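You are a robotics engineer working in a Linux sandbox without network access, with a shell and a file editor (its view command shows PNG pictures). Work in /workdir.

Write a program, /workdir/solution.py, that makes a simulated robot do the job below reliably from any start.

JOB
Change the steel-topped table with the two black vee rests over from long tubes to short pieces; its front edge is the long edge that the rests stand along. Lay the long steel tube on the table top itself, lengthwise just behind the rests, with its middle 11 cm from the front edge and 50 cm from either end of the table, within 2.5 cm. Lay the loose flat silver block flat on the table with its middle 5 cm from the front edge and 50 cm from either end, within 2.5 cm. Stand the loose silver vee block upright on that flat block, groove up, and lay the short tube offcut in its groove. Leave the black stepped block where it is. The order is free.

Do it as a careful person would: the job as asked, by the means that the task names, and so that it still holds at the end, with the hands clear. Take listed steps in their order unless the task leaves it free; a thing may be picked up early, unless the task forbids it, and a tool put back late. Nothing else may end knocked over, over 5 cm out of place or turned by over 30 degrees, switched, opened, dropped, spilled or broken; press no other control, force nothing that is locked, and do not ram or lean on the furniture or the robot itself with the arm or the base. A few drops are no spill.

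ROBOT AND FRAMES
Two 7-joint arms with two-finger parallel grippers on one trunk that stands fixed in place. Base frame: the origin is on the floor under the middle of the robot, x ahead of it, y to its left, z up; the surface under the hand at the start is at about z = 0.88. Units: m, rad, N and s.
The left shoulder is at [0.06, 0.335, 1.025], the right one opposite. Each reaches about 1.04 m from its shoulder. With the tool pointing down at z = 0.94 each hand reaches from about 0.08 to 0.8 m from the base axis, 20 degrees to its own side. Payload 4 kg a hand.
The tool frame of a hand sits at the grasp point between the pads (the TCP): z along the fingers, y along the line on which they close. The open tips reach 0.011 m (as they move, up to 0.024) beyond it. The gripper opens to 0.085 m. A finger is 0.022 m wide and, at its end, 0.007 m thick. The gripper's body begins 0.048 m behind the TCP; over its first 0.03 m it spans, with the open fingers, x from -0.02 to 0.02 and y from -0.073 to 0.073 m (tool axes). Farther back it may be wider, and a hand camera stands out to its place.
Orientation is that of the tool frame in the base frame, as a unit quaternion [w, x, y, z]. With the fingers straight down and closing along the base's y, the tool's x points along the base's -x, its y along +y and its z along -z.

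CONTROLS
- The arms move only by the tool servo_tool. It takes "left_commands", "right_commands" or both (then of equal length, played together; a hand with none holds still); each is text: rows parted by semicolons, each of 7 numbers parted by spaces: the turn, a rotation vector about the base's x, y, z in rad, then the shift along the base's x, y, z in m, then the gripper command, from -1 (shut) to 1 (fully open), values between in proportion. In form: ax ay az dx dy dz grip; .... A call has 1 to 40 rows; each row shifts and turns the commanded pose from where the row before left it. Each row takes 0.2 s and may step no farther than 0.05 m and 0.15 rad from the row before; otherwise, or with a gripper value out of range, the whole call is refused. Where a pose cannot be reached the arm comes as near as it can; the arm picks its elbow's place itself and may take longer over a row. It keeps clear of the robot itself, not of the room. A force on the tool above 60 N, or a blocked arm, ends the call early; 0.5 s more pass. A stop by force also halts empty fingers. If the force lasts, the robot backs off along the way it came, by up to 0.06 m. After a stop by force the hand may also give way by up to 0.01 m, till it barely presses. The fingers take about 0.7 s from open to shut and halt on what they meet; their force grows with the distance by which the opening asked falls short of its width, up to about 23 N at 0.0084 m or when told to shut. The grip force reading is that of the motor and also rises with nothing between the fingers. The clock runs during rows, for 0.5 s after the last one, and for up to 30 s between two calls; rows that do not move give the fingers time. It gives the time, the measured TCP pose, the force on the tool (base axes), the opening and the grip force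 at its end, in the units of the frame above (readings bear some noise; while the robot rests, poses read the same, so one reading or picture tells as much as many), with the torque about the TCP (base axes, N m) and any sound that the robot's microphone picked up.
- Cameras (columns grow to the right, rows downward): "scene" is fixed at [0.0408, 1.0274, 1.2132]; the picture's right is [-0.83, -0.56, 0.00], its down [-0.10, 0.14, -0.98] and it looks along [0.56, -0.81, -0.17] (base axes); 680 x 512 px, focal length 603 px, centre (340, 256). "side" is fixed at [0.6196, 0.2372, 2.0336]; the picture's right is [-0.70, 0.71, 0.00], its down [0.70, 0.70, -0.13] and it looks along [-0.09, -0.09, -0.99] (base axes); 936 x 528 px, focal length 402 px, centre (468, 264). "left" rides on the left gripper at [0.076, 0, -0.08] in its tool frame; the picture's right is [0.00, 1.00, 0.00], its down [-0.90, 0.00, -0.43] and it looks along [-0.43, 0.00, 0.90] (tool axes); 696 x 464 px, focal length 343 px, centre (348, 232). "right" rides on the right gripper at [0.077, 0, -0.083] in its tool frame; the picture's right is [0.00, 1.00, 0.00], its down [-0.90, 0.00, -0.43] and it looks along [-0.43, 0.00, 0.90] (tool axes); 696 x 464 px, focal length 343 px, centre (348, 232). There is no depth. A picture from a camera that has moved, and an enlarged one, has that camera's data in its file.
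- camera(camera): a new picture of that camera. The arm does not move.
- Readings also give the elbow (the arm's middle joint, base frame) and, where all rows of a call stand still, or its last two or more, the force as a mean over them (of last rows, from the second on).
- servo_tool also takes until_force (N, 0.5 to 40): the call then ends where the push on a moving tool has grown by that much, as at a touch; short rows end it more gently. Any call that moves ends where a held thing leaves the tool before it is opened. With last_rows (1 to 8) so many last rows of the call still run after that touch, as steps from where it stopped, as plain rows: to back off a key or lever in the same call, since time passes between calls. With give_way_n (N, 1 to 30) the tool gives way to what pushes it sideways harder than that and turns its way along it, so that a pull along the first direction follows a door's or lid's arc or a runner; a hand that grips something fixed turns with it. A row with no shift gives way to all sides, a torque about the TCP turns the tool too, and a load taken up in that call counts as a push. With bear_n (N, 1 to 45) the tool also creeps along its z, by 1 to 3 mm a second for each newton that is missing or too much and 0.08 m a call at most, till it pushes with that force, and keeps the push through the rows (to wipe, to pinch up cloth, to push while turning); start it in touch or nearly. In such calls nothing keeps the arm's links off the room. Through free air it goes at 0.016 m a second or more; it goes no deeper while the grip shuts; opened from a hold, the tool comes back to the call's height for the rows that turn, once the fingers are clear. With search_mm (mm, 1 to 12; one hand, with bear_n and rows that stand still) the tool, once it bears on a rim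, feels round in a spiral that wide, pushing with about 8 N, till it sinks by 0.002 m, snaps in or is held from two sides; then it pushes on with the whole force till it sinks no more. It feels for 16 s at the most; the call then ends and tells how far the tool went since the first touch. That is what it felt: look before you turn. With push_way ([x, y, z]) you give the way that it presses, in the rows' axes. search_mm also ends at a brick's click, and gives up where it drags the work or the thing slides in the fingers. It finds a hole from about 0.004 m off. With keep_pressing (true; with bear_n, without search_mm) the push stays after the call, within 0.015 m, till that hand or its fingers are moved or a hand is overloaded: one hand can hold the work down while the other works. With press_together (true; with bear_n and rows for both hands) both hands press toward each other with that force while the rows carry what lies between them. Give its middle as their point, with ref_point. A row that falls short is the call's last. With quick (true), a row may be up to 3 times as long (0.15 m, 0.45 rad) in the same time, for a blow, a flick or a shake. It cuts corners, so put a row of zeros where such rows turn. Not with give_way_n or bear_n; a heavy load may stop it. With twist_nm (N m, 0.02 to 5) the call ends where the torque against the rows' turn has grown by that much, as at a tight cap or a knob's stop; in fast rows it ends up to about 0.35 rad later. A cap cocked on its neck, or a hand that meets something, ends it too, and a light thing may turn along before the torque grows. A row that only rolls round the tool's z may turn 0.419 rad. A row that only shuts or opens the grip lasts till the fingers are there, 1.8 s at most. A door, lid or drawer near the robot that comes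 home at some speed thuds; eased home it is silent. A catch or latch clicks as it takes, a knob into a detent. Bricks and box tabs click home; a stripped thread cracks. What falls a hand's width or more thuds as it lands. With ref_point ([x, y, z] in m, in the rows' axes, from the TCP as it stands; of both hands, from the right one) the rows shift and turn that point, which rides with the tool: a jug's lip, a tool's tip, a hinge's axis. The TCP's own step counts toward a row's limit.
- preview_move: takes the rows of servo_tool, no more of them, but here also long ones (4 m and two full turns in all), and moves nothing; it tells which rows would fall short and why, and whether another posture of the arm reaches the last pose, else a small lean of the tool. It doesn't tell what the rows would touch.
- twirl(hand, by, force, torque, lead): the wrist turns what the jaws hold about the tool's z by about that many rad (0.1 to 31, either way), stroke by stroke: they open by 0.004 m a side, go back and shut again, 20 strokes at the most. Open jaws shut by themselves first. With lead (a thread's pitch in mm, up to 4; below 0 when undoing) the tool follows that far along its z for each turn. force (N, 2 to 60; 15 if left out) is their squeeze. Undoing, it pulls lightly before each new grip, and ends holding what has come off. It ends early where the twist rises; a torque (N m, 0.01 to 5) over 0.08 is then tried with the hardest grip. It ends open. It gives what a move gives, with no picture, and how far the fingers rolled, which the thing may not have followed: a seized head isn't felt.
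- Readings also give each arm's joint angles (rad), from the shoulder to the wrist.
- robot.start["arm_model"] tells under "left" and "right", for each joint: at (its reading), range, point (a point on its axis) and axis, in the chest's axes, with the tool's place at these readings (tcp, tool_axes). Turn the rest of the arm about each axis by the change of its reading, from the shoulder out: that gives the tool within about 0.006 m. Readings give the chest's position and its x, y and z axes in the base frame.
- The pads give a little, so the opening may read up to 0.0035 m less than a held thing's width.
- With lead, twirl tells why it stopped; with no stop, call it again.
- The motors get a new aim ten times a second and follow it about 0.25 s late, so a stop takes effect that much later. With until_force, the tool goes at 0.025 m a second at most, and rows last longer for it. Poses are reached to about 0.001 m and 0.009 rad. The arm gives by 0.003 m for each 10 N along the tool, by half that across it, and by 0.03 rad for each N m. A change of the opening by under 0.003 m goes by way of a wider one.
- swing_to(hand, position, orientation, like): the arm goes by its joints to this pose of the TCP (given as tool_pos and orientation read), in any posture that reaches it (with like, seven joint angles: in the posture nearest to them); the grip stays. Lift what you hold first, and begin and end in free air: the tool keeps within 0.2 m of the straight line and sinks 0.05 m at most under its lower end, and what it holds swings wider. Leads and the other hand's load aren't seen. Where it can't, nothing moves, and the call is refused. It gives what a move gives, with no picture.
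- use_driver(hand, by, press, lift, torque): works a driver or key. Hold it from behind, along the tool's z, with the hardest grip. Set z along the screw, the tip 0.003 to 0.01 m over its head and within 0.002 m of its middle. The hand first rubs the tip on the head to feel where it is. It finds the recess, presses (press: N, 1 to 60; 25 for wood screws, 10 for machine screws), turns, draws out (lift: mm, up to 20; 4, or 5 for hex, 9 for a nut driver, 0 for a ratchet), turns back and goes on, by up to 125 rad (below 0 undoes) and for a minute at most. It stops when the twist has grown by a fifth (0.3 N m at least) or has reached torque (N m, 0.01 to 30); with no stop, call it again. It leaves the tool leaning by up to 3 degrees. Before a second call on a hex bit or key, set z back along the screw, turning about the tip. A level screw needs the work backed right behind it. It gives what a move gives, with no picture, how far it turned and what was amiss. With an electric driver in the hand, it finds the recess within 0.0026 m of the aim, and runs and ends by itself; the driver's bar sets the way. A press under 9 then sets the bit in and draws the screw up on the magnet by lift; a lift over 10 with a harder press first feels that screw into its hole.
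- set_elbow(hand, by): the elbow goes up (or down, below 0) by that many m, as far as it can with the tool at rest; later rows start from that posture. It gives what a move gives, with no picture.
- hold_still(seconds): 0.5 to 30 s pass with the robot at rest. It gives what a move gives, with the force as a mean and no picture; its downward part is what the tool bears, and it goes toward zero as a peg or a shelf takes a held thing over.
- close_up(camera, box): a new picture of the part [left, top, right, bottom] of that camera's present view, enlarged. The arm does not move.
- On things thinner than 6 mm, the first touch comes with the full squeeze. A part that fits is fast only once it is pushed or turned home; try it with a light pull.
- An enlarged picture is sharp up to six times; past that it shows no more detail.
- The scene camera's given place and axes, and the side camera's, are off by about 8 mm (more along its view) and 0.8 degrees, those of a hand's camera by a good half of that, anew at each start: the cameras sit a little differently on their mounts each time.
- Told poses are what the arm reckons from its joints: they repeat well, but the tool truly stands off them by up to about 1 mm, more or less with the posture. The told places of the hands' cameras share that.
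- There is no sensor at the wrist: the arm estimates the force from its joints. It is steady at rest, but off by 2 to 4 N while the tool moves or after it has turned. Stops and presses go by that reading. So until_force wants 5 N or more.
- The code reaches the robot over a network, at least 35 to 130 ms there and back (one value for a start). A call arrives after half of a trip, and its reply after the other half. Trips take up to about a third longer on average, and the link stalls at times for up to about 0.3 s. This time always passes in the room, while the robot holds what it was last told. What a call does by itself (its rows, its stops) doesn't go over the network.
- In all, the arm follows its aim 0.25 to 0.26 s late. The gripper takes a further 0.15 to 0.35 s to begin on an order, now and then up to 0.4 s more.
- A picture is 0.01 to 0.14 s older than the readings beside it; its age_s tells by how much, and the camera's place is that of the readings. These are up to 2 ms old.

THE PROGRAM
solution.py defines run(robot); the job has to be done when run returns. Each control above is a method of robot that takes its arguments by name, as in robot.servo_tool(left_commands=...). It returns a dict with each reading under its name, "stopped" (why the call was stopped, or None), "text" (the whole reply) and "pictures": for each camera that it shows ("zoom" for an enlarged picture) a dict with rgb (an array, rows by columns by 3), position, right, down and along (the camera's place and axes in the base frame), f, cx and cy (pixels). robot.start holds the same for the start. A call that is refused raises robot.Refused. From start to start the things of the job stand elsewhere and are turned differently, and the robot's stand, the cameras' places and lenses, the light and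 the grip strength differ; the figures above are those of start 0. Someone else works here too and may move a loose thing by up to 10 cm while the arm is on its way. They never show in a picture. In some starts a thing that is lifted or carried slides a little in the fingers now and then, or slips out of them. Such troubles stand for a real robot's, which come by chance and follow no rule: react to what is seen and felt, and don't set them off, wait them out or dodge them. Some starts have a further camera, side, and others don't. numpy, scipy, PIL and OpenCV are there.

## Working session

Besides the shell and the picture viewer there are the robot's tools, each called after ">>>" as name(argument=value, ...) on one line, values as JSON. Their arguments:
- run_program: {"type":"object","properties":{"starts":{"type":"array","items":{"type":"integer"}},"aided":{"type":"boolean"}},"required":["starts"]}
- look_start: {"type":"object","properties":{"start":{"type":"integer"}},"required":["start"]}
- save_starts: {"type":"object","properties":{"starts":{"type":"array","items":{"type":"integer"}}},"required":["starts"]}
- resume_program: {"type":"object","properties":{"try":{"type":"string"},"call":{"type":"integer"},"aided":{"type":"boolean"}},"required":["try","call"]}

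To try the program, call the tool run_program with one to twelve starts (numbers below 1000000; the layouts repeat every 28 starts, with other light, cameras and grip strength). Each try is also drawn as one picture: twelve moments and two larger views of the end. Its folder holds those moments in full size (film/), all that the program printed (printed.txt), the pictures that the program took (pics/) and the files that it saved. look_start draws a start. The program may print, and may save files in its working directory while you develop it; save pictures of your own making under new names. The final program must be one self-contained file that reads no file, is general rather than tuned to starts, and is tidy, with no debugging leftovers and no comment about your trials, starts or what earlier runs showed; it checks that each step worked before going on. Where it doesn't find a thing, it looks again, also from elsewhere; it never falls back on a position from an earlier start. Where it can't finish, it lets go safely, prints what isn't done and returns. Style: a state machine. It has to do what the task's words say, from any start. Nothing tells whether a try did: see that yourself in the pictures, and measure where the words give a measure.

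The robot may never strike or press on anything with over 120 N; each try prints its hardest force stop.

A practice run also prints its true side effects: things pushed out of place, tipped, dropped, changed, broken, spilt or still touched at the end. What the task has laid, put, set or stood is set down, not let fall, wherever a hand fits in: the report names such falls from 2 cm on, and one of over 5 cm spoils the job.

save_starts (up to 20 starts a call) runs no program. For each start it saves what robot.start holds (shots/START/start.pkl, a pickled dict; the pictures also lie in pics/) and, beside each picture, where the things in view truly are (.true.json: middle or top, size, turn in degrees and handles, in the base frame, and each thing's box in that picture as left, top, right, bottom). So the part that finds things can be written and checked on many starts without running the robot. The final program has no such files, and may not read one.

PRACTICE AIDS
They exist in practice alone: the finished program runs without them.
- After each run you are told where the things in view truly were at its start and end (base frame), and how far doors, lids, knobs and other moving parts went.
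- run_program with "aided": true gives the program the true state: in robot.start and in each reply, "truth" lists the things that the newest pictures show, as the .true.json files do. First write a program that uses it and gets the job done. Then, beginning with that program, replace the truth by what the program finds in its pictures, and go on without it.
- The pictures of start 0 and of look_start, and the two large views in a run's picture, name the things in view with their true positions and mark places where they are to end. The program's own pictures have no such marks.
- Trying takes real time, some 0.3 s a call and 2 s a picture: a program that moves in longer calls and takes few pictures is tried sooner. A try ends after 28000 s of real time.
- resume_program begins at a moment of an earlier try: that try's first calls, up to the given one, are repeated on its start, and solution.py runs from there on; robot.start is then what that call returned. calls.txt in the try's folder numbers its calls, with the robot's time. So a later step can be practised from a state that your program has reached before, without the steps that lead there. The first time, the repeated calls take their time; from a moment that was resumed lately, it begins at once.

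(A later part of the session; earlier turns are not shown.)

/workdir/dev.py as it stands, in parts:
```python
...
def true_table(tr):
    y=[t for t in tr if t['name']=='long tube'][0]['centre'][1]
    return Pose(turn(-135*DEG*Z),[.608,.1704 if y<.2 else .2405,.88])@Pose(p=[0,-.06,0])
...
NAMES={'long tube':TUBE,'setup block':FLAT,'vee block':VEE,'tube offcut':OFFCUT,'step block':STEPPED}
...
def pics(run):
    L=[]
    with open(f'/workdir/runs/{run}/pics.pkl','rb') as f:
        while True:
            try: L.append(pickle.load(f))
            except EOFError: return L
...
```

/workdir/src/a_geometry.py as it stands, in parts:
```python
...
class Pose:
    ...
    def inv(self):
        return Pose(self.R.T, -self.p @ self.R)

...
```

```bash
cd /workdir && sed -n 290,560p src/f_job.py; cat edit.py anom.py dev.py t13.py
```

```text
        return State.SURVEY

    def look_around(self):
        """Raise both hands and look for the table in another direction."""
        if not self.glances:
            raise Stuck("the table cannot be found")
        aside, lean = np.array(self.glances.pop(0)) * DEG
        self.first_views = []
        for arm in self.arms if self.table is None else [self.arm]:
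            raised = at_height(arm.pose, NOMINAL_TABLE_HEIGHT + 0.35)
            arm.follow([raised])
            arm.swing(Pose(hand_axes(arm.outward(raised.p) + aside, lean), raised.p))
            self.first_views.append(arm.look())
        return State.ORIENT

    def survey(self):
        """Picture the whole front strip; measure the camera's mounting, the table and the parts."""
        views = [self.arm.look()]
        for x, count in ((0.39, 3), (-0.39, 3), (0, 1)):
            views += self.views_of(self.table((x, REST_Y, 0.01)), count, skip=int(x == 0))
        shift, pad_quality = find_camera_shift(views[:4])
        for view in views:
            view.correct(Pose(p=shift))
        table, mount_error, quality = refine_table(views, self.table, shift)
        note("table", table.p, round(quality, 2), "pads", round(pad_quality, 2), shift)
        if min(quality, pad_quality) < 0.5:
            return State.LOOK_AROUND
        self.table, self.arm.mount_error = table, mount_error
        for view in views:
            view.correct(mount_error)
        for part in (TUBE, FLAT, VEE, STEPPED, OFFCUT):
            self.locate(part, views, TABLE_TOP[:2], may_have_fallen=False)
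        return State.CHOOSE

    def choose(self):
        """Pick the next part to move, clearing away first what lies on it or in its place."""
        self.parking = False
        for self.part in ORDER + (STEPPED,):
            if self.part not in self.poses and self.part not in self.given_up:
                return State.SEARCH
        part = next((part for part in ORDER if not self.is_placed(part)), None)
        if part is None:
            return State.INSPECT
        if part not in self.poses:
            raise Stuck(f"the {part.name} cannot be found")
        goals = self.goal_poses(part)
        self.goals = [goal for goal in goals if not self.near(part, goal[0], 0.005)]
        in_the_way = self.load_of(part)
        if not self.goals:
            in_the_way += [p for p in self.near(part, goals[0][0], 0.005) if p in ORDER[1:]]
        while in_the_way:
            part, self.parking = in_the_way[0], True
            in_the_way = self.load_of(part)
        self.part = part
        return State.APPROACH if part is TUBE or part in self.just_found else State.REVIEW

    def search(self):
        """Look for a lost part where it was last, then along the whole strip."""
        part = self.part
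        self.search_counts[part] += 1
        last = self.table.inv()(self.last_seen[part])[0] if part in self.last_seen else 0
        spots = [np.clip(last, -0.39, 0.39)]
        spots += sorted((-0.39, -0.13, 0.13, 0.39), key=lambda x: abs(x - last))
        for x in spots if self.search_counts[part] <= MAX_SEARCHES else ():
            views = self.views_of(self.table((x, 0.07, 0.02)), 2 if part is TUBE else 5)
            for end in (-0.3, 0.3) if part is TUBE else ():
                views += self.views_of(self.table((end, 0.07, 0.02)), 2)
            span = np.clip((x - 0.165, x + 0.165), *TABLE_TOP[:2])
            if self.locate(part, views, span, may_have_fallen=part is not STEPPED):
                self.just_found.add(part)
                return State.CHOOSE
        self.given_up.add(part)
        return State.CHOOSE

    def review(self):
        """See that the part and its neighbours have not been moved."""
        middle = self.poses[self.part].p
        views = self.views_of(middle, 2)
        parts = [part for part, pose in self.poses.items()
                 if part is not TUBE and length(pose.p - middle) < 0.25]
        return State.APPROACH if self.all_there(parts, views) else State.CHOOSE

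    def approach(self):
        """Plan the move, go above the part, and see that it still lies where it did."""
        arm, part = self.arm, self.part
        if self.grasp_counts[part] >= MAX_GRASPS:
            raise Stuck(f"the {part.name} does not get to its place")
        arm.raise_elbow()
        self.plan = plan = next(filter(self.begin, self.candidate_plans()), None)
        if plan is None:
            if part in self.just_found:
                raise Stuck(f"the hand finds no way to move the {part.name}")
            del self.poses[part]
            return State.CHOOSE
        sighting = self.confirm(part, [arm.look()], plan.start)
        if not self.accept(part, sighting, FAINT if part in self.just_found else SURE):
            return State.CHOOSE
        change = plan.start.twist_to(sighting.pose)
        if part is TUBE:  # a close view corrects the way across; it shows neither ends nor height
            change = np.r_[(change[:3] @ self.table.R[:, 1]) * self.table.R[:, 1], 0, 0, 0]
            plan.goal = plan.goal.nudged(change)
        if sighting.quality < SURE:
            change = np.zeros(6)
        plan.start = plan.start.nudged(change)
        self.remember(part, plan.start)
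        moved = length(change[:3]) > 0.004 or length(change[3:]) > 4 * DEG
        return State.CHOOSE if moved else State.GRIP

    def candidate_plans(self):
        """Plans that take the part to its goal or, failing that, to where it is easier to take."""
        part, resorts = self.part, [(False, False), (True, False), (self.part is not TUBE, True)]
        for self.parking, makeshift in resorts[self.parking:]:
            goals = self.parking_poses(part) if self.parking else self.goals
            yield from itertools.islice(plans(self.arm, part, self.poses[part], goals, self.table,
                                              *self.surroundings(part), makeshift), 12)

    def begin(self, plan):
        """Go above the part if the arm can follow the whole plan; says whether it got there."""
        pick, place = plan.start @ plan.grasp.hold, plan.goal @ plan.grasp.hold
        note("plan", plan.part, plan.goal, "pick", pick, plan.grasp.width, round(plan.grasp.opening, 3), "pull", round(length(plan.pull), 3), "park" * self.parking)
        whole = [hover(pick), pick] + plan.way + [place]
        return self.arm.can_follow(whole) and self.travel(hover(pick))

    def grip(self):
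        """Go down around the part and close; the opening must then be the part's width."""
        arm, plan = self.arm, self.plan
        self.grasp_counts[plan.part] += 1
        self.just_found.clear()
        pick = plan.start @ plan.grasp.hold
        arm.set_fingers(plan.grasp.opening)
        arm.follow([hover(pick)])
        self.lower(pick, 12)
        if length(arm.pose.p - pick.p) > 0.004:
            note("blocked on the way in")
            return State.RELEASE
        arm.set_fingers(0)
        return State.LIFT if self.holds() else State.RELEASE

    def lift(self):
        """Raise the part, drawing it nearer first where the outstretched arm is too weak."""
        arm, plan = self.arm, self.plan
        del self.poses[plan.part]
        foot = arm.pose.shifted(plan.pull + 0.002 * Z)
        if plan.pull.any():
            arm.follow([foot], speed=0.05)
        top = at_height(foot, plan.way[0].p[2])
        arm.follow([top], speed=0.08)
        note("lifted", round(top.p[2] - arm.pose.p[2], 4))
        if not self.holds():
            return State.RELEASE
        if length(top.p - arm.pose.p) > 0.007:
            note("! not lifted")
            arm.shoulder_torque -= 0.7
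            return State.PUT_BACK
        slide = 0.0 if plan.part is TUBE else self.measure_hold(arm.look())
        if slide > 0.012 and not self.parking and self.grasp_counts[plan.part] < MAX_GRASPS - 2:
            note("! slid")
            return State.PUT_BACK
        plan.way = [pose.shifted(slide * Z) for pose in plan.way]
        return State.CARRY

    def carry(self):
        """Take the part to just above its place."""
        arm, plan = self.arm, self.plan
        stopped = arm.follow(plan.way[1:], speed=0.13)
        self.last_seen[plan.part] = 0.75 * arm.pose.p + 0.25 * plan.start.p
        if not self.holds():
            return State.RELEASE
        return State.PUT_BACK if stopped else State.AIM

    def put_back(self):
        """Return the part the way it came, to take it anew."""
        arm, plan = self.arm, self.plan
        progress = [length((pose.p - plan.way[0].p)[:2]) for pose in plan.way + [arm.pose]]
        passed = [pose for pose, gone in zip(plan.way, progress) if gone <= progress[-1]]
        stopped = arm.follow(passed[::-1], speed=0.1)
        plan.goal, self.parking = plan.start.shifted(plan.pull), True
        if not self.holds():
            return State.RELEASE
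        if stopped:
            raise Stuck("the way is blocked")
        return State.AIM

    def aim(self):
        """See how the part sits in the fingers now, and that its support is still there."""
        arm, plan, part = self.arm, self.plan, self.part
        self.place = planned = plan.goal @ plan.grasp.hold
        if part is TUBE:
            return State.SET_DOWN
        view = arm.look()
        self.measure_hold(view)
        for support in self.under(part)[-1:]:
            solids = self.obstacles(support) + [part.solid(arm.pose @ plan.grasp.hold.inv())]
            below = refine_part(support, [view], self.poses[support], solids, ends_hidden=True)
            note("below", support, below.pose, round(below.quality, 2), round(below.seen, 2))
            if below.seen > 0.45 and below.quality < FAINT:
                del self.poses[support]
                return State.PUT_BACK
        self.place = level = plan.goal @ plan.grasp.hold
        for share in (1, 0.75, 0.5, 0.25, 0):  # what is left of a pivot goes as the part is seated
            place = Pose(arm.between(planned, level, [share])[0].R, level.p)
            lift = release_lift(place, plan.grasp, *self.surroundings(part))
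            if lift is not None and arm.reaches(place, 0.003):
                self.place = place.shifted(lift * Z)
                break
        note("share", share, "lift", lift)
        arm.follow([at_height(self.place, max(arm.pose.p[2], self.place.p[2] + 0.01))], speed=0.08)
        return State.SET_DOWN if self.holds() else State.RELEASE

    def set_down(self):
        """Lower the part until its seat takes its weight."""
        part, place = self.part, self.place
        if part is TUBE and not self.parking:
            self.lower(place.shifted(0.022 * Z + 0.003 * self.table.R[:, 1]), 20)
            self.lower(place.shifted(0.012 * Z), 20)
        force, free = 25 if part is TUBE else 12, self.arm.force
        seated = self.lower(place.shifted(-0.002 * Z), force)
        seated |= (self.arm.force - free)[2] > part.weight or part is OFFCUT
        if not seated and self.holds():
            height = (self.plan.goal.p - self.table.p)[2] - part.drop(self.plan.goal.R)
            self.lower(place.shifted(-(height + 0.006) * Z), 8, speed=0.008)
        note("left", round(self.arm.pose.p[2] - place.p[2], 4))
        return State.RELEASE

    def release(self):
        """Open just enough, and back out along the fingers."""
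        arm, plan = self.arm, self.plan
        if self.holds():
            self.remember(plan.part, plan.goal)
        if arm.asked_opening == 0 and arm.opening > 0.005:
            arm.set_fingers(min(arm.opening + 0.007, FULL_OPENING))
        arm.follow([hover(arm.pose)], speed=0.1)
        return State.CHECK

    def check(self):
        """See where the part has ended up."""
        part = self.part
        self.arm.set_fingers(FULL_OPENING)
        expected = self.poses.get(part)
        if expected:
            views = self.views_of(expected.p, 3) if part is TUBE else [self.arm.look()]
            sighting = self.confirm(part, views, expected)
            if sighting.quality < SURE + 0.1:
                sighting = self.confirm(part, views + self.views_of(expected.p, 2), expected)
            self.accept(part, sighting)
        self.straighten_arm()
        return State.CHOOSE

    def inspect(self):
        """Measure the finished set-up once more from a distance."""
        self.all_there(ORDER, self.views_of(self.poses[FLAT].p, 3))
        return State.WITHDRAW if all(map(self.is_placed, ORDER)) else State.CHOOSE

    def withdraw(self):
        """Set down whatever is still held, and leave the hand clear of everything."""
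        arm = self.arm
        if self.table is None:
            return State.END
        if arm.asked_opening == 0 and arm.opening > 0.005:
            self.lower(at_height(arm.pose, self.table.p[2] + 0.015), 12)
            arm.set_fingers(min(arm.opening + 0.007, FULL_OPENING))
        if arm.asked_opening < FULL_OPENING or arm.pose.p[2] < self.table.p[2] + 0.08:
            arm.follow([hover(arm.pose)], speed=0.1)
        if arm.pose.p[2] < self.table.p[2] + 0.17:
            any(map(self.travel, itertools.islice(
                viewpoints(arm, self.table((0, REST_Y, 0.03)), self.solids()), 4)))
        return State.END


def run(robot):
    Changeover(robot).run()
def sub(f,a,b,n=1):
    f='/workdir/src/'+{'a':'a_geometry','b':'b_models','c':'c_vision','d':'d_arm','e':'e_plan','f':'f_job'}[f]+'.py'
    s=open(f).read();assert s.count(a)==n,(f,s.count(a),a);open(f,'w').write(s.replace(a,b))
def between(f,a,z,b):
    f='/workdir/src/'+{'a':'a_geometry','b':'b_models','c':'c_vision','d':'d_arm','e':'e_plan','f':'f_job'}[f]+'.py'
    s=open(f).read();assert s.count(a)==1,(f,s.count(a),a);i=s.index(a);j=s.index(z,i+1) if z else len(s);open(f,'w').write(s[:i]+b+s[j:])
import sys,re,glob,numpy as np
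def vec(s): return np.array([float(x) for x in s.split()])
for d in sorted(sum([glob.glob(f'runs/{a}*') for a in sys.argv[1:]],[]),key=lambda d:(d[:8],int(re.search(r'start(\d+)',d).group(1)))):
    out=[];L=open(d+'/log.txt').read().split('\n');last={};grips={};state=None
    for l in L:
        if l.startswith('STATE'):
            state=l.split()[1];name=' '.join(l.split()[2:])
            if state=='GRIP': grips[name]=grips.get(name,0)+1;last.pop(name,None)
            if state=='SEARCH': out.append('SEARCH:'+name.split()[0 if 'block' in name else 1])
        m=re.match(r'(sighting|in hand) (\w+ \w+) \[(.*?)\] yaw (\S+) tilt (\S+) (\S+) (.*)',l)
        if m:
            k,name,p,yaw,tilt,q,rest=m.groups();p=vec(p);n=name.split()[0 if 'block' in name else 1]
            t=re.search(r'TRUE \[(.*?)\] (\S+) (\S+)',rest)
            if float(q)<0.6: out.append(f'{state[:4]}:{n} q{q}')
            if t:
                tp=vec(t.group(1));e=p-tp
                if np.linalg.norm(e[:2])>2.7 or abs(e[2])>4.5: out.append(f'{state[:4]}:{n} err{e.round(0)} q{q}')
                if name in last and np.linalg.norm(last[name]-tp)>3 and k=='sighting': out.append(f'MOVED {n} {last[name].round()}->{tp.round()}')
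                if k=='sighting': last[name]=tp
            if k=='in hand':
                s=re.match(r'\[(.*?)\]',rest)
                if s:
                    s=vec(s.group(1))
                    if np.linalg.norm(s[:3])>0.004 or abs(s[4])>0.08: out.append(f'slide {n} {(s[[0,2]]*1e3).round()} {s[4]*57.3:.0f}deg(tilt {tilt} true {t.group(3) if t else "?"})')
        if 'left the tool' in l and l.startswith('  #'): out.append('DROP '+name)
        if l.startswith('left ') and float(l.split()[1])>0.0045: out.append(f'left {name} {float(l.split()[1])*1e3:.0f}')
        for w in ('no way','blocked','REFUSED','  preview','Traceback','!'):
            if l.startswith(w) or (w=='REFUSED' and w in l):
                w=l[:60] if w=='!' else w.strip()
                if not out or not out[-1].startswith(w): out.append(w+' ')
                else: out[-1]+='+'
    print(d[5:],list(grips.values()),'; '.join(out))
import glob,pickle,json,time,sys
exec(compile(''.join(open(f).read() for f in sorted(glob.glob('/workdir/src/*.py'))),'solution_all','exec'))
def truth(s):
    return {t['name']:t for f in glob.glob(f'/workdir/shots/{s}/pics/*.true.json') for t in json.load(open(f))['things']}
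def toolpose(r,h):
    w,x,y,z=r[h+'_orientation']; return Pose(Rotation.from_quat([x,y,z,w]).as_matrix(),r[h+'_tool_pos'])
np.set_printoptions(suppress=True,linewidth=200)
def true_table(tr):
    y=[t for t in tr if t['name']=='long tube'][0]['centre'][1]
    return Pose(turn(-135*DEG*Z),[.608,.1704 if y<.2 else .2405,.88])@Pose(p=[0,-.06,0])
def load(run):
    L=pickle.load(open(run+'/log.pkl','rb'))
    return [View(p,toolpose(r,'left'),r['left_grip_width']) for p,r in L],[r for p,r in L]
NAMES={'long tube':TUBE,'setup block':FLAT,'vee block':VEE,'tube offcut':OFFCUT,'step block':STEPPED}
def overlay(view,items,s=2,col=[(0,255,0),(0,0,255),(255,0,0),(0,255,255),(255,0,255),(255,255,0)]):
    im=cv2.resize(view.rgb[...,::-1],None,fx=s,fy=s,interpolation=cv2.INTER_CUBIC)
    for (o,pose),c in zip(items,itertools.cycle(col)):
        rel=view.pose.inv()@pose;p,_=o.facing(rel.inv().p)
        for q in (view.pixels(rel(p))+.5)*s: cv2.circle(im,tuple(np.clip(q,-9e3,9e3).astype(int)),1,c,-1)
    return im
def pics(run):
    L=[]
    with open(f'/workdir/runs/{run}/pics.pkl','rb') as f:
        while True:
            try: L.append(pickle.load(f))
            except EOFError: return L
import os,re
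def setup(run,n=8,keep=999):
    L=pics(run)[:keep];V=[View(p,toolpose(r,'left'),r['left_grip_width']) for p,r in L];f=f'/workdir/cache/{run}.pkl'
    if not os.path.exists(f):
        shift,q=find_camera_shift(V[:4])
        for v in V[:n]: v.correct(Pose(p=shift))
        T,M,q=refine_table(V[:n],true_table(L[0][1]['truth']),shift);pickle.dump((T.R,T.p,M.R,M.p),open(f,'wb'))
    a=pickle.load(open(f,'rb'));T,M=Pose(*a[:2]),Pose(*a[2:])
    for v in V: v.correct(M)
    known={};TR=[]
    for p,r in L:
        known={**known,**{NAMES[t['name']]:Pose(turn(t['yaw']*DEG*Z),t['centre']) for t in r['truth'] if t['name'] in NAMES}};known[STEPPED]=T@Pose(p=[-.459,.05,.025]);TR.append(known)
    return V,T,TR
from dev import *
run=sys.argv[1];L=pics(run);ims=[np.ascontiguousarray(L[int(k)][0]['rgb'][...,::-1]) for k in sys.argv[2:]]
while len(ims)%2: ims.append(ims[0]*0)
cv2.imwrite('/tmp/v.png',np.vstack([np.hstack(ims[i:i+2]) for i in range(0,len(ims),2)]))
```

```bash
cd /workdir && ls runs | tail -12 && python anom.py 013
```

```text
012_start20
012_start21
012_start22
012_start23
013_start24
013_start25
013_start26
013_start27
013_start28
013_start29
013_start30
013_start31
013_start24 [2, 1, 1, 2] ! injected drop ; SEARCH:tube; ! injected drop ; SEARCH:offcut
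013_start25 [1, 3, 2, 1] ! injected drop ; SEARCH:tube; slide flat [-12.  20.] -0deg(tilt 0 true 0); ! slid ; ! injected drop ; SEARCH:flat; slide vee [-2.  4.] -0deg(tilt 0 true 0); DROP vee block; SEARCH:vee; slide vee [2. 8.] -1deg(tilt 2 true 2)
013_start26 [1, 2, 1, 2] ! injected drop ; SEARCH:flat; slide flat [-4.  8.] -0deg(tilt 1 true 179); ! injected drop ; SEARCH:offcut
013_start27 [1, 1, 3] slide flat [-4.  6.] -0deg(tilt 0 true 1); left flat block 7; ! injected drop ; SEARCH:vee; DROP vee block; SEARCH:vee; slide vee [-2.  2.] 7deg(tilt 6 true 0); REVI:offcut q0.18; REVI:offcut err[-81. 518. 880.] q0.18; MOVED offcut [350.  22.  12.]->[ 432. -498. -868.]; SEARCH:offcut; SEAR:offcut q0.47; SEAR:offcut err[-201.  566.  888.] q0.47; SEAR:offcut q0.43; SEAR:offcut err[-203.  564.  880.] q0.43; SEAR:offcut q0.42; SEAR:offcut err[-398.  556.  931.] q0.42; SEAR:offcut q0.42; SEAR:offcut err[-600.  570.  894.] q0.42; SEAR:offcut q0.43; SEAR:offcut err[-783.  649.  938.] q0.43
013_start28 [1, 1, 2, 2] ! injected drop ; SEARCH:vee; ! injected drop ; SEARCH:offcut
013_start29 [1, 1, 2, 3] ! injected drop ; SEARCH:vee; ! injected drop ; SEARCH:offcut; REVI:flat q0.58; REVI:flat err[-1.  3.  1.] q0.58; INSP:vee q0.58
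013_start30 [1, 2, 2, 1] ! injected drop ; SEARCH:flat; ! injected drop ; SEARCH:vee
013_start31 [8] ! injected drop ; SEARCH:tube; SEAR:tube q0.55; SEAR:tube err[  -4. -145.  -25.] q0.55; APPR:tube q0.59; APPR:tube err[  -4. -147.  -26.] q0.59; CHEC:tube q0.51; CHEC:tube err[   0. -146.  -30.] q0.51; SEARCH:tube; SEAR:tube q0.58; SEAR:tube err[  36. -145.  -26.] q0.58; APPR:tube err[  36. -146.  -26.] q0.63; CHEC:tube q0.54; CHEC:tube err[  38. -146.  -30.] q0.54; SEARCH:tube; SEAR:tube q0.52; SEAR:tube err[  60. -121.  -35.] q0.52; SEAR:tube q0.56; SEAR:tube err[ 109. -146.  -28.] q0.56; APPR:tube q0.56; APPR:tube err[ 109. -148.  -28.] q0.56; CHEC:tube q0.55; CHEC:tube err[ 109. -146.  -30.] q0.55; SEARCH:tube; SEAR:tube q0.56; SEAR:tube err[  85. -146.  -28.] q0.56; APPR:tube q0.58; APPR:tube err[  85. -148.  -29.] q0.58; CHEC:tube q0.56; CHEC:tube err[  84. -146.  -30.] q0.56; SEARCH:tube; SEAR:tube q0.56; SEAR:tube err[ 140. -146.  -28.] q0.56; APPR:tube err[ 140. -145.  -28.] q0.6; CHEC:tube q0.56; CHEC:tube err[ 140. -146.  -31.] q0.56; SEARCH:tube; SEAR:tube q0.55; SEAR:tube err[ 154. -146.  -28.] q0.55; SEAR:tube q0.56; SEAR:tube err[ 110. -145.  -28.] q0.56; APPR:tube err[ 110. -146.  -28.] q0.63; CHEC:tube q0.55; CHEC:tube err[ 110. -146.  -30.] q0.55; SEARCH:tube; SEAR:tube q0.51; SEAR:tube err[ 135. -121.  -35.] q0.51; SEAR:tube q0.58; SEAR:tube err[ 108. -146.  -28.] q0.58; APPR:tube err[ 108. -146.  -28.] q0.61; CHEC:tube q0.54; CHEC:tube err[ 107. -146.  -30.] q0.54; SEARCH:tube; SEAR:tube q0.56; SEAR:tube err[  85. -146.  -28.] q0.56
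```

```bash
cd /workdir && grep -n "" runs/013_start27/log.txt | sed -n '1,400p' | grep -v "  pic" | awk '/STATE REVIEW vee/{p=1} p' | cut -c1-220 | head -130
```

```text
107:STATE REVIEW vee block
108:  #79 servo 134.9 [426.6 -26.7 211.9] F [1.7, -1.3, -0.4] w 0.0851 0.1 [ 0.4  0.1 -0.7  1.7  0.   1.2 -0. ] 
110:  #82 servo 137.6 [359.1  70.6 222.4] F [0.7, -1.7, 0.1] w 0.0851 0.1 [ 0.5  0.4 -0.6  1.2  0.3  1.6 -0. ] 
112:sighting vee block [446.1  46.1  22.5] yaw 56.6 tilt 0 0.76 2.0 TRUE [446.1  46.2  22.5] -123.0 0
113:sighting tube offcut [350.2  21.7  12.5] yaw 0.1 tilt 0 0.7 2.0 TRUE [349.9  22.2  12.5] 0.0 0
114:STATE APPROACH vee block
115:  #84 set_e 139.7 [359.2  70.5 222.5] F [0.5, -1.7, -0.5] w 0.0851 0.0 [ 0.7  0.4 -0.3  1.2  0.1  1.6  0.1] 
116:plan vee block [-0.4 41.3 47.5] yaw 90.2 tilt 0 pick [445.5  45.2  30.9] yaw 56.6 tilt 23 0.05 0.072 pull 0.0 
117:  #87 servo 143.3 [428.7  21.5 101.2] F [1.6, 0.1, -0.2] w 0.0851 0.1 [ 0.5  0.2 -0.4  2.  -0.2  0.6  0.6] 
119:sighting vee block [446.1  46.2  22.5] yaw 56.8 tilt 0 0.78 1.0 TRUE [446.1  46.2  22.5] -123.0 0
120:STATE GRIP vee block
121:  #89 servo 144.8 [428.7  21.3 100.4] F [0.8, -0.8, 0.3] w 0.0723 0.0 [ 0.5  0.2 -0.4  2.  -0.2  0.6  0.6] 
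122:  #90 servo 145.8 [430.4  21.  101.2] F [1.1, -2.1, -0.1] w 0.0723 0.1 [ 0.5  0.2 -0.4  2.  -0.2  0.6  0.5] 
123:  #91 servo 150.8 [446.   44.9  29.5] F [-1.0, 0.2, -0.2] w 0.0723 0.0 [ 0.7  0.3 -0.4  2.1 -0.1  0.4  0.4] 
124:  #92 servo 152.5 [445.7  45.   30.2] F [0.1, -0.2, -0.4] w 0.0499 22.9 [ 0.7  0.3 -0.4  2.1 -0.1  0.4  0.4] 
125:STATE LIFT vee block
126:  #93 servo 154.1 [445.6  44.4  51.2] F [-0.2, 0.6, -8.3] w 0.0499 22.9 [ 0.6  0.3 -0.4  2.  -0.1  0.5  0.4] 
127:lifted -0.0003
129:in hand vee block [445.9  44.7  41.4] yaw 56.8 tilt 2 0.92 [-0.0011  0.0001  0.0011  0.     -0.0343  0.    ] TRUE [446.8  45.5  43.5] -123.0 0
130:STATE CARRY vee block
131:! injected drop
132:  #96 servo 161.6 [234.5  54.3 143.2] F [0.3, 2.1, -1.3] w 0.0 18.5 [ 0.2  0.2 -0.2  1.8 -0.3  0.8  0.7] 
133:STATE RELEASE vee block
134:  #97 servo 163.5 [226.9  25.5 213. ] F [-0.8, 2.3, -1.2] w 0.0 19.5 [ 0.2  0.1 -0.2  1.7 -0.3  1.   0.8] 
135:STATE CHECK vee block
136:  #98 servo 165.3 [226.9  25.5 212.7] F [-0.6, 2.6, -1.3] w 0.0851 0.0 [ 0.2  0.1 -0.2  1.7 -0.3  1.   0.8] 
137:STATE CHOOSE vee block
138:STATE SEARCH vee block
139:  #100 servo 167.9 [292.7  -4.  210.1] F [-0.1, 0.1, 0.6] w 0.0851 0.1 [ 0.4  0.1 -0.3  1.7  0.   1.2 -0. ] 
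141:  #103 servo 170.5 [197.3  63.5 219.7] F [-1.5, 0.8, -0.2] w 0.0851 0.2 [ 0.3  0.4 -0.3  1.2  0.1  1.6  0.1] 
143:  #106 servo 173.6 [376.9  76.5 220.4] F [0.4, -0.2, -1.5] w 0.0851 0.0 [ 0.7  0.4 -0.3  1.2  0.1  1.6 -0.3] 
145:  #109 servo 176.7 [251.9 -67.3 173.3] F [-1.3, 2.6, -1.1] w 0.0851 0.1 [ 0.4 -0.3 -0.   2.2 -0.2  0.7  0.4] 
147:  #112 servo 179.5 [385.6 -29.6 194.4] F [-0.3, 2.4, -0.7] w 0.0851 0.1 [ 0.4 -0.1 -0.6  1.9  0.   1.  -0.3] 
149:sighting vee block [304.1  25.3  22.5] yaw 96.9 tilt 0 0.79 4.9 TRUE [303.9  25.8  22.5] -83.0 0
150:STATE CHOOSE vee block
151:STATE APPROACH vee block
152:plan vee block [-0.4 41.3 47.5] yaw 90.2 tilt 0 pick [304.1  25.3  29.3] yaw -173.1 tilt 0 0.055 0.077 pull 0.0 
153:  #116 servo 199.1 [303.5  25.2  98.9] F [0.6, -0.9, -0.6] w 0.0851 0.1 [ 0.5  0.4 -0.4  1.7  0.1  1.1 -1.8] 
155:sighting vee block [305.2  25.4  22.5] yaw 97.1 tilt 0 0.76 1.0 TRUE [303.9  25.8  22.5] -83.0 0
156:STATE GRIP vee block
157:  #118 servo 200.5 [303.7  25.2  99. ] F [0.3, -0.7, -0.8] w 0.0771 0.2 [ 0.5  0.4 -0.4  1.7  0.1  1.1 -1.8] 
158:  #119 servo 201.5 [304.7  25.6 100. ] F [0.2, -0.5, -0.8] w 0.0771 0.1 [ 0.5  0.4 -0.4  1.7  0.1  1.1 -1.8] 
159:  #120 servo 206.3 [305.2  25.6  28.4] F [-1.8, -0.4, 0.3] w 0.0771 0.1 [ 0.5  0.4 -0.3  1.8  0.2  0.9 -1.8] 
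160:  #121 servo 208.0 [305.6  24.9  28.7] F [0.2, -1.1, 0.0] w 0.055 22.8 [ 0.5  0.4 -0.3  1.8  0.2  0.9 -1.8] 
161:STATE LIFT vee block
162:  #122 servo 210.3 [305.4  25.   67.4] F [0.5, 1.9, 1.2] w 0.0 16.0 [ 0.5  0.4 -0.4  1.8  0.1  1.  -1.8] stopped in row 6 (left hand): the held thing left the tool; the commanded pose is now the measured one
163:lifted -0.0001
164:STATE RELEASE vee block
165:  #123 servo 212.2 [304.9  24.4 137.6] F [-1.1, 0.3, 1.7] w 0.0 16.6 [ 0.5  0.3 -0.4  1.6  0.1  1.2 -1.8] 
166:STATE CHECK vee block
167:  #124 servo 214.0 [304.9  24.4 137.4] F [-1.1, 0.4, 1.5] w 0.0851 0.0 [ 0.5  0.3 -0.4  1.6  0.1  1.2 -1.8] 
168:STATE CHOOSE vee block
169:STATE SEARCH vee block
170:  #126 servo 218.6 [308.   -3.9 210.1] F [-0.4, 0.8, 0.2] w 0.0851 0.2 [ 0.2  0.1 -0.6  1.7  0.1  1.2 -0. ] 
172:  #129 servo 221.2 [215.2  67.3 219.7] F [0.3, -0.2, 1.1] w 0.0851 0.1 [ 0.2  0.4 -0.5  1.2  0.2  1.6  0. ] 
174:  #132 servo 224.3 [395.   72.7 220.4] F [0.8, 0.4, 0.8] w 0.0851 0.1 [ 0.6  0.4 -0.6  1.2  0.2  1.6 -0.4] 
176:  #135 servo 227.4 [264.4 -65.8 173.2] F [-1.4, 2.2, 0.1] w 0.0851 0.1 [ 0.4 -0.3 -0.1  2.2 -0.3  0.7  0.5] 
178:  #138 servo 230.2 [398.4 -32.9 195.1] F [-1.3, 2.5, 0.4] w 0.0851 0.1 [ 0.4 -0.1 -0.6  1.9  0.   1.  -0.3] 
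180:sighting vee block [302.4  25.1  22.5] yaw 96.5 tilt 0 0.81 4.9 TRUE [302.5  25.8  22.5] -83.0 0
181:STATE CHOOSE vee block
182:STATE APPROACH vee block
183:plan vee block [-0.4 41.3 47.5] yaw 90.2 tilt 0 pick [302.4  25.1  29.3] yaw -173.5 tilt 0 0.055 0.077 pull 0.0 
184:  #142 servo 249.4 [302.4  25.8  98.5] F [-1.3, -0.4, 1.3] w 0.0851 0.1 [ 0.4  0.4 -0.4  1.7  0.2  1.1 -1.8] 
186:sighting vee block [303.3  25.3  22.5] yaw 96.7 tilt 0 0.76 1.0 TRUE [302.5  25.8  22.5] -83.0 0
187:STATE GRIP vee block
188:  #144 servo 250.9 [302.3  25.9  98.6] F [-0.8, -0.5, 1.1] w 0.0768 0.0 [ 0.4  0.4 -0.4  1.7  0.2  1.1 -1.8] 
189:  #145 servo 251.9 [303.4  25.4  98.8] F [-0.7, -0.6, 1.7] w 0.0771 0.1 [ 0.4  0.4 -0.4  1.7  0.2  1.1 -1.8] 
190:  #146 servo 256.7 [303.9  25.   28.8] F [-0.2, 2.6, -0.1] w 0.0768 0.0 [ 0.5  0.4 -0.4  1.8  0.2  0.9 -1.8] 
191:  #147 servo 258.4 [304.   25.   29.1] F [-0.9, 2.7, 0.4] w 0.0547 22.3 [ 0.5  0.4 -0.4  1.8  0.2  0.9 -1.8] 
192:STATE LIFT vee block
193:  #148 servo 260.1 [304.   24.9  67. ] F [0.3, 1.5, -8.4] w 0.0547 22.8 [ 0.4  0.4 -0.4  1.7  0.2  1.  -1.8] 
194:lifted 0.0003
196:in hand vee block [303.2  24.6  60.9] yaw 96.4 tilt 0 0.88 [ 0.0009 -0.0002 -0.0007 -0.     -0.0039 -0.    ] TRUE [302.5  24.4  60.5] -83.0 0
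197:STATE CARRY vee block
198:  #150 servo 265.4 [-0.9 40.6 80.2] F [-0.3, 1.8, -8.1] w 0.0547 22.6 [-0.1  0.6 -0.4  1.3  0.2  1.3 -1.1] 
199:STATE AIM vee block
201:in hand vee block [ 0.3 40.3 72.3] yaw 90.2 tilt 6 0.89 [-0.002  -0.0001  0.0018  0.      0.1138 -0.    ] TRUE [-1.5 40.1 74.5] -90.0 0
202:below flat block [ 1.1 41.1 12.5] yaw 91.0 tilt 0 0.87 0.63 TRUE [-0.1 41.5 12.5] 90.0 0
203:share 1 lift 0.0
204:  #152 servo 266.8 [-2.6 41.5 81.1] F [-0.1, 1.0, -9.1] w 0.0547 23.9 [-0.1  0.7 -0.4  1.2  0.2  1.4 -1. ] 
205:STATE SET_DOWN vee block
206:  #153 servo 269.4 [-2.6 42.4 56.3] F [-0.3, -0.1, 1.9] w 0.0547 23.1 [-0.1  0.7 -0.4  1.2  0.2  1.3 -1. ] 
207:left 0.0011
208:STATE RELEASE vee block
209:  #154 servo 271.4 [-2.6 42.4 56.5] F [-1.0, 0.3, 1.0] w 0.0614 0.0 [-0.1  0.7 -0.4  1.2  0.2  1.3 -1. ] 
210:  #155 servo 273.4 [ -9.5  41.8 123. ] F [0.6, -0.6, 0.2] w 0.0614 0.0 [-0.1  0.7 -0.4  1.1  0.1  1.5 -1. ] 
211:STATE CHECK vee block
212:  #156 servo 274.8 [ -9.6  41.7 123. ] F [0.7, -0.5, 0.1] w 0.0851 0.0 [-0.1  0.7 -0.4  1.1  0.1  1.5 -1. ] 
214:sighting vee block [-1.  41.7 47.5] yaw 89.9 tilt 0 0.66 1.0 TRUE [-1.5 41.5 47.5] -90.0 0
215:STATE CHOOSE vee block
216:STATE REVIEW tube offcut
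217:  #159 servo 279.8 [345.5 -52.  203.1] F [-0.8, -0.2, -0.2] w 0.0851 0.0 [-0.  -0.1 -0.8  1.8 -0.1  1.2  0.1] 
219:  #162 servo 282.4 [260.2  28.6 211.5] F [0.2, -1.4, 0.5] w 0.0851 0.1 [ 0.1  0.4 -0.8  1.4  0.3  1.5 -0. ] 
221:sighting tube offcut [350.8  19.5  12.5] yaw -0.9 tilt 0 0.18 2.0 TRUE [ 431.6 -498.3 -867.5] -142.0 38
222:STATE CHOOSE tube offcut
223:STATE SEARCH tube offcut
224:  #165 servo 285.3 [345.1  -4.3 210.5] F [0.0, 0.7, 0.5] w 0.0851 0.1 [ 0.   0.1 -0.9  1.7  0.1  1.2 -0.1] 
226:  #168 servo 288.0 [260.4  75.9 220. ] F [0.0, -1.9, 0.1] w 0.0851 0.0 [ 0.2  0.5 -0.8  1.2  0.3  1.6 -0.1] 
228:  #171 servo 291.1 [440.7  63.8 219.7] F [0.9, -1.0, 0.5] w 0.0851 0.1 [ 0.6  0.5 -0.8  1.2  0.3  1.6 -0.5] 
230:  #174 servo 294.4 [296.7 -61.5 173.7] F [-0.9, 2.3, -0.3] w 0.0851 0.1 [ 0.2 -0.3 -0.2  2.2 -0.4  0.8  0.6] 
232:  #177 servo 297.3 [433.2 -41.  194.6] F [-0.9, 2.0, 0.0] w 0.0851 0.1 [ 0.2 -0.1 -0.9  1.9 -0.   1.  -0.2] 
234:sighting tube offcut [230.8  67.3  20.5] yaw -89.1 tilt 36 0.47 4.9 TRUE [ 431.6 -498.3 -867.5] -142.0 38
235:  #180 servo 304.9 [378.9  -2.9 209.3] F [-0.3, 1.4, 1.4] w 0.0851 0.1 [ 0.2  0.1 -0.8  1.6  0.1  1.2 -0.1] 
237:  #183 servo 307.6 [300.7  82.8 219.8] F [-0.1, 0.5, 0.2] w 0.0851 0.0 [ 0.3  0.5 -0.8  1.2  0.3  1.6 -0.1] 
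239:  #186 servo 310.7 [479.6  56.4 220. ] F [-0.6, 0.3, 1.1] w 0.0851 0.1 [ 0.7  0.5 -0.8  1.2  0.3  1.6 -0.5] 
241:  #189 servo 314.0 [325.9 -56.6 173.4] F [-1.2, 2.2, -2.4] w 0.0851 0.2 [ 0.3 -0.3 -0.3  2.2 -0.4  0.8  0.6] 
243:  #192 servo 316.9 [463.3 -47.6 194.4] F [-0.7, 2.0, 0.4] w 0.0851 0.0 [ 0.3 -0.1 -0.9  1.9 -0.   1.  -0.2] 
245:sighting tube offcut [228.9  65.7  12.5] yaw 90.1 tilt 0 0.43 4.0 TRUE [ 431.6 -498.3 -867.5] -142.0 38
246:  #195 servo 325.4 [158.1   1.8 209.2] F [-0.1, 1.3, 2.3] w 0.0851 0.0 [-0.   0.2 -0.5  1.6  0.1  1.3 -0.1] 
248:  #198 servo 328.1 [ 46.8  35.3 220.2] F [0.4, 0.8, 0.6] w 0.0851 0.0 [-0.   0.5 -0.4  1.   0.2  1.6  0.1] 
250:  #201 servo 331.2 [213.3 104.  220.1] F [-0.1, 0.5, 1.5] w 0.0851 0.0 [ 0.3  0.5 -0.4  1.   0.2  1.6 -0.3] 
252:  #204 servo 334.3 [140.  -71.8 173.9] F [-1.1, 2.7, -0.7] w 0.0851 0.0 [ 0.  -0.2 -0.1  2.1 -0.2  0.7  0.4] 
254:  #207 servo 337.2 [253.7   6.4 193.7] F [-0.1, 2.8, -0.4] w 0.0851 0.0 [ 0.1  0.  -0.5  1.8  0.1  1.  -0.3] 
256:sighting tube offcut [34.  57.6 63.7] yaw -91.4 tilt 5 0.42 4.7 TRUE [ 431.6 -498.3 -867.5] -142.0 38
257:  #210 servo 346.2 [-79.2  17.  209.9] F [0.8, 2.3, 0.1] w 0.0851 0.0 [-0.1  0.5 -0.2  1.1  0.1  1.4 -0.1] 
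259:  #213 servo 349.3 [-41.9  91.6 219.4] F [-0.2, 0.3, 0.6] w 0.0851 0.2 [ 0.1  0.8 -0.3  0.4  0.2  1.9  0.3] 
261:  #216 servo 353.1 [-154.9  -16.1  221. ] F [-0.7, 0.2, 1.0] w 0.0851 0.2 [-0.2  0.8 -0.1  0.4  0.1  1.9 -0.4] 
263:  #219 servo 356.7 [-69.  -58.3 173.6] F [-0.1, 2.6, -0.1] w 0.0851 0.0 [-0.4  0.2 -0.4  1.8  0.   0.7  0.1] 
265:  #222 servo 359.5 [ 28.7  36.4 173.1] F [-0.5, 3.6, -0.6] w 0.0851 0.1 [-0.   0.2 -0.4  1.8  0.3  0.7 -0.5] 
267:sighting tube offcut [-168.5   71.7   26.8] yaw -86.1 tilt 32 0.42 4.8 TRUE [ 431.6 -498.3 -867.5] -142.0 38
268:  #225 servo 368.1 [-306.4   14.6  192.9] F [-0.5, 2.6, 0.5] w 0.0851 0.0 [-0.3  0.7 -0.3  0.8  0.2  1.1 -0.1] 
270:  #228 servo 370.8 [-227.8   71.6  173.6] F [-1.2, 3.4, -1.4] w 0.0851 0.0 [-0.2  0.7 -0.2  1.   0.3  0.9 -0.3] 
272:  #231 servo 373.9 [-326.9  -78.4  172.6] F [-0.5, 1.9, -0.2] w 0.0851 0.1 [-0.5  0.7 -0.3  1.   0.2  0.9  0. ] 
274:  #234 servo 376.7 [-240.2  -28.   118.1] F [-1.3, 4.1, -2.2] w 0.0851 0.1 [-0.2  0.5 -0.   1.8  0.3  0.  -0.3] 
276:  #237 servo 379.9 [-302.6 -103.2   85.7] F [-1.7, 4.0, -1.5] w 0.0851 0.1 [-1.3  1.2 -1.4  1.6  0.9  0.3  0.3] 
278:sighting tube offcut [-351.5  150.6   70.7] yaw -0.4 tilt 4 0.43 4.6 TRUE [ 431.6 -498.3 -867.5] -142.0 38
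279:STATE CHOOSE tube offcut
280:STATE WITHDRAW stepped block
281:  #240 servo 388.4 [ 42.2  -0.8 219.9] F [-0.7, 0.7, 0.7] w 0.0851 0.1 [-0.6  0.5 -1.2  1.4  0.5  1.4 -0.4] 
282:real 730.9550998210907 cpu 87.437547072
```

View /workdir/start0/pics/000_scene.png

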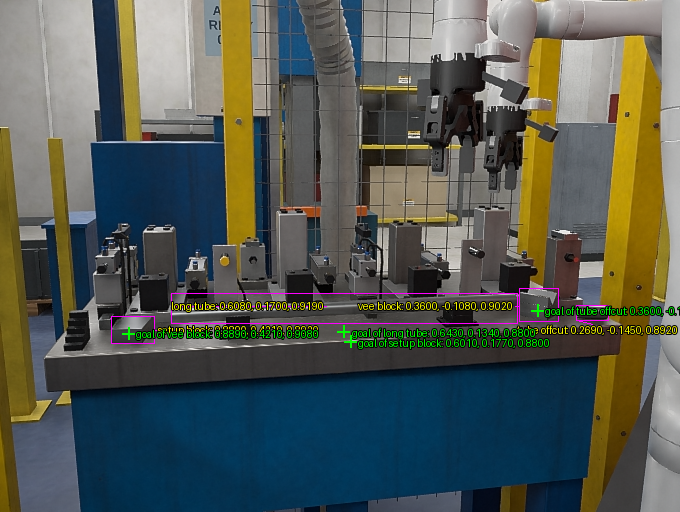

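```bash
cd /workdir && export OMP_NUM_THREADS=1 && cat > t21.py <<'E'
from dev import *
run=sys.argv[1];L=pics(run);T=true_table(L[0][1]['truth']);last={}
for k,(p,r) in enumerate(L):
    for t in r['truth']:
        if t['name'] in NAMES:
            s=(tuple((T.inv()(t['centre'])*1e3).round()),(t['yaw']+315)%360-180,t['tilt'])
            if t['name'] not in last or np.abs(np.subtract(last[t['name']][0],s[0])).max()>3 or abs(last[t['name']][2]-s[2])>4: print(k,r['t'],t['name'],*map(float,s[0]),s[1:]);last[t['name']]=s
E
python t21.py 013_start27; echo; python t21.py 013_start26; grep -v "  pic" runs/013_start26/log.txt | awk '/STATE REVIEW flat/{p=1} p' | grep -v "^  #" | cut -c1-200 | head -50
```

```text
0 16.8 long tube -0.0 60.0 39.0 (0.0, 0)
0 16.8 setup block -390.0 32.0 12.0 (125.0, 0)
0 16.8 vee block 446.0 46.0 22.0 (-123.0, 0)
0 16.8 tube offcut 350.0 22.0 12.0 (0.0, 0)
4 32.5 step block -460.0 50.0 25.0 (90.0, 0)
9 84.8 long tube -1.0 97.0 12.0 (0.0, 1)
15 114.3 setup block -343.0 46.0 33.0 (125.0, 0)
16 120.0 setup block -0.0 41.0 44.0 (90.0, 1)
17 130.5 setup block -0.0 41.0 12.0 (90.0, 0)
21 154.1 vee block 447.0 46.0 43.0 (-123.0, 0)
22 167.9 vee block 304.0 26.0 22.0 (-83.0, 0)
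22 167.9 tube offcut 432.0 -498.0 -868.0 (-142.0, 38)
34 260.1 vee block 302.0 24.0 60.0 (-83.0, 0)
35 265.4 vee block -2.0 40.0 74.0 (-90.0, 0)
36 274.8 vee block -2.0 41.0 47.0 (-90.0, 0)

0 17.5 long tube 0.0 60.0 39.0 (0.0, 0)
0 17.5 setup block -384.0 67.0 12.0 (72.0, 0)
0 17.5 vee block 382.0 59.0 22.0 (-24.0, 0)
0 17.5 tube offcut 468.0 38.0 12.0 (17.0, 0)
4 34.1 step block -459.0 50.0 25.0 (90.0, 0)
9 87.9 long tube -0.0 98.0 12.0 (0.0, 0)
15 118.4 setup block -362.0 45.0 33.0 (72.0, 0)
16 133.8 setup block -319.0 9.0 12.0 (-172.0, 180)
22 171.8 setup block -320.0 9.0 31.0 (-172.0, 180)
23 178.5 setup block 1.0 40.0 33.0 (-180.0, 179)
24 189.8 setup block -0.0 41.0 12.0 (-180.0, 180)
28 216.1 vee block 382.0 57.0 42.0 (-24.0, 0)
29 223.1 vee block 0.0 40.0 68.0 (90.0, 1)
30 233.9 vee block -0.0 41.0 47.0 (90.0, 0)
34 257.5 tube offcut 468.0 39.0 33.0 (17.0, 0)
35 273.8 tube offcut 340.0 54.0 13.0 (102.0, 65)
41 309.2 tube offcut 340.0 53.0 32.0 (102.0, 65)
42 314.8 tube offcut -1.0 40.0 95.0 (90.0, 67)
43 324.6 tube offcut -0.0 41.0 69.0 (90.0, 67)
STATE REVIEW flat block
sighting flat block [-383.8   66.3   12.5] yaw 72.1 tilt 0 0.81 2.0 TRUE [-383.8   66.8   12.4] 72.0 0
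sighting stepped block [-458.7   50.2   25. ] yaw 0.1 tilt 0 0.75 1.8 TRUE [-459.5   50.5   25.4] 90.0 0
STATE APPROACH flat block
plan flat block [ 0.  50.  12.5] yaw -0.0 tilt 0 pick [-380.7   65.3   23.7] yaw 162.1 tilt 30 0.075 0.085 pull 0.03 
sighting flat block [-383.9   66.1   12.5] yaw 71.3 tilt 0 0.73 1.0 TRUE [-383.8   66.8   12.4] 72.0 0
STATE GRIP flat block
STATE LIFT flat block
lifted -0.0011
in hand flat block [-362.4   45.    30.8] yaw 71.3 tilt 2 0.92 [-0.0021 -0.0002  0.0019 -0.      0.0431  0.    ] TRUE [-361.9   44.8   33.4] 72.0 0
STATE CARRY flat block
! injected drop
STATE RELEASE flat block
STATE CHECK flat block
STATE CHOOSE flat block
STATE SEARCH flat block
sighting flat block [-319.9    8.1   12.5] yaw 8.0 tilt 0 0.85 4.8 TRUE [-319.5    9.4   12.4] -172.0 180
STATE CHOOSE flat block
STATE APPROACH flat block
plan flat block [ 0.  41.  12.5] yaw -0.0 tilt 0 pick [-315.5    8.7   26.9] yaw -172.0 tilt 23 0.05 0.072 pull 0.0 
sighting flat block [-319.7    8.2   12.5] yaw 7.9 tilt 0 0.84 1.0 TRUE [-319.5    9.4   12.4] -172.0 180
STATE GRIP flat block
STATE LIFT flat block
lifted 0.0013
in hand flat block [-319.4    9.2   33.6] yaw 7.9 tilt 1 0.83 [ 0.0011 -0.0002 -0.0021 -0.     -0.0097  0.    ] TRUE [-320.2    8.7   31.4] -172.0 180
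STATE CARRY flat block
STATE AIM flat block
in hand flat block [ 1.5 39.1 31.1] yaw 0.1 tilt 1 0.97 [-0.004  -0.0003  0.0084  0.     -0.0066 -0.    ] TRUE [ 0.9 39.6 33.4] -180.0 179
share 1 lift 0.0
STATE SET_DOWN flat block
left -0.0021
STATE RELEASE flat block
STATE CHECK flat block
sighting flat block [-0.8 40.9 12.5] yaw 0.2 tilt 0 0.82 1.0 TRUE [-0.6 41.  12.4] -180.0 180
STATE CHOOSE flat block
STATE REVIEW vee block
sighting vee block [382.3  58.   22.5] yaw 156.4 tilt 0 0.8 2.0 TRUE [382.   58.4  22.4] -24.0 0
sighting tube offcut [468.3  37.2  12.5] yaw 17.1 tilt 0 0.78 2.0 TRUE [468.3  37.1  12.4] 17.0 0
STATE APPROACH vee block
plan vee block [-0.8 40.9 47.5] yaw -89.8 tilt 0 pick [381.7  58.3  30. ] yaw -23.6 tilt 15 0.05 0.072 pull 0.0 
sighting vee block [382.9  58.4  22.5] yaw 156.7 tilt 0 0.78 1.0 TRUE [382.   58.4  22.4] -24.0 0
STATE GRIP vee block
STATE LIFT vee block
lifted 0.0002
in hand vee block [382.5  57.6  41.6] yaw 156.7 tilt 1 0.93 [-0.0006 -0.0003  0.0005  0.      0.0088 -0.    ] TRUE [382.   57.   42.4] -24.0 0
STATE CARRY vee block
STATE AIM vee block
in hand vee block [-0.2 40.3 66. ] yaw -89.5 tilt 3 0.88 [-0.0004  0.0002  0.0014 -0.      0.043   0.    ] TRUE [ 0.1 40.3 68.4] 90.0 1
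below flat block [-0.8 41.4 12.5] yaw 0.3 tilt 0 0.84 0.57 TRUE [-0.6 41.  12.4] -180.0 180
share 1 lift 0.0
```

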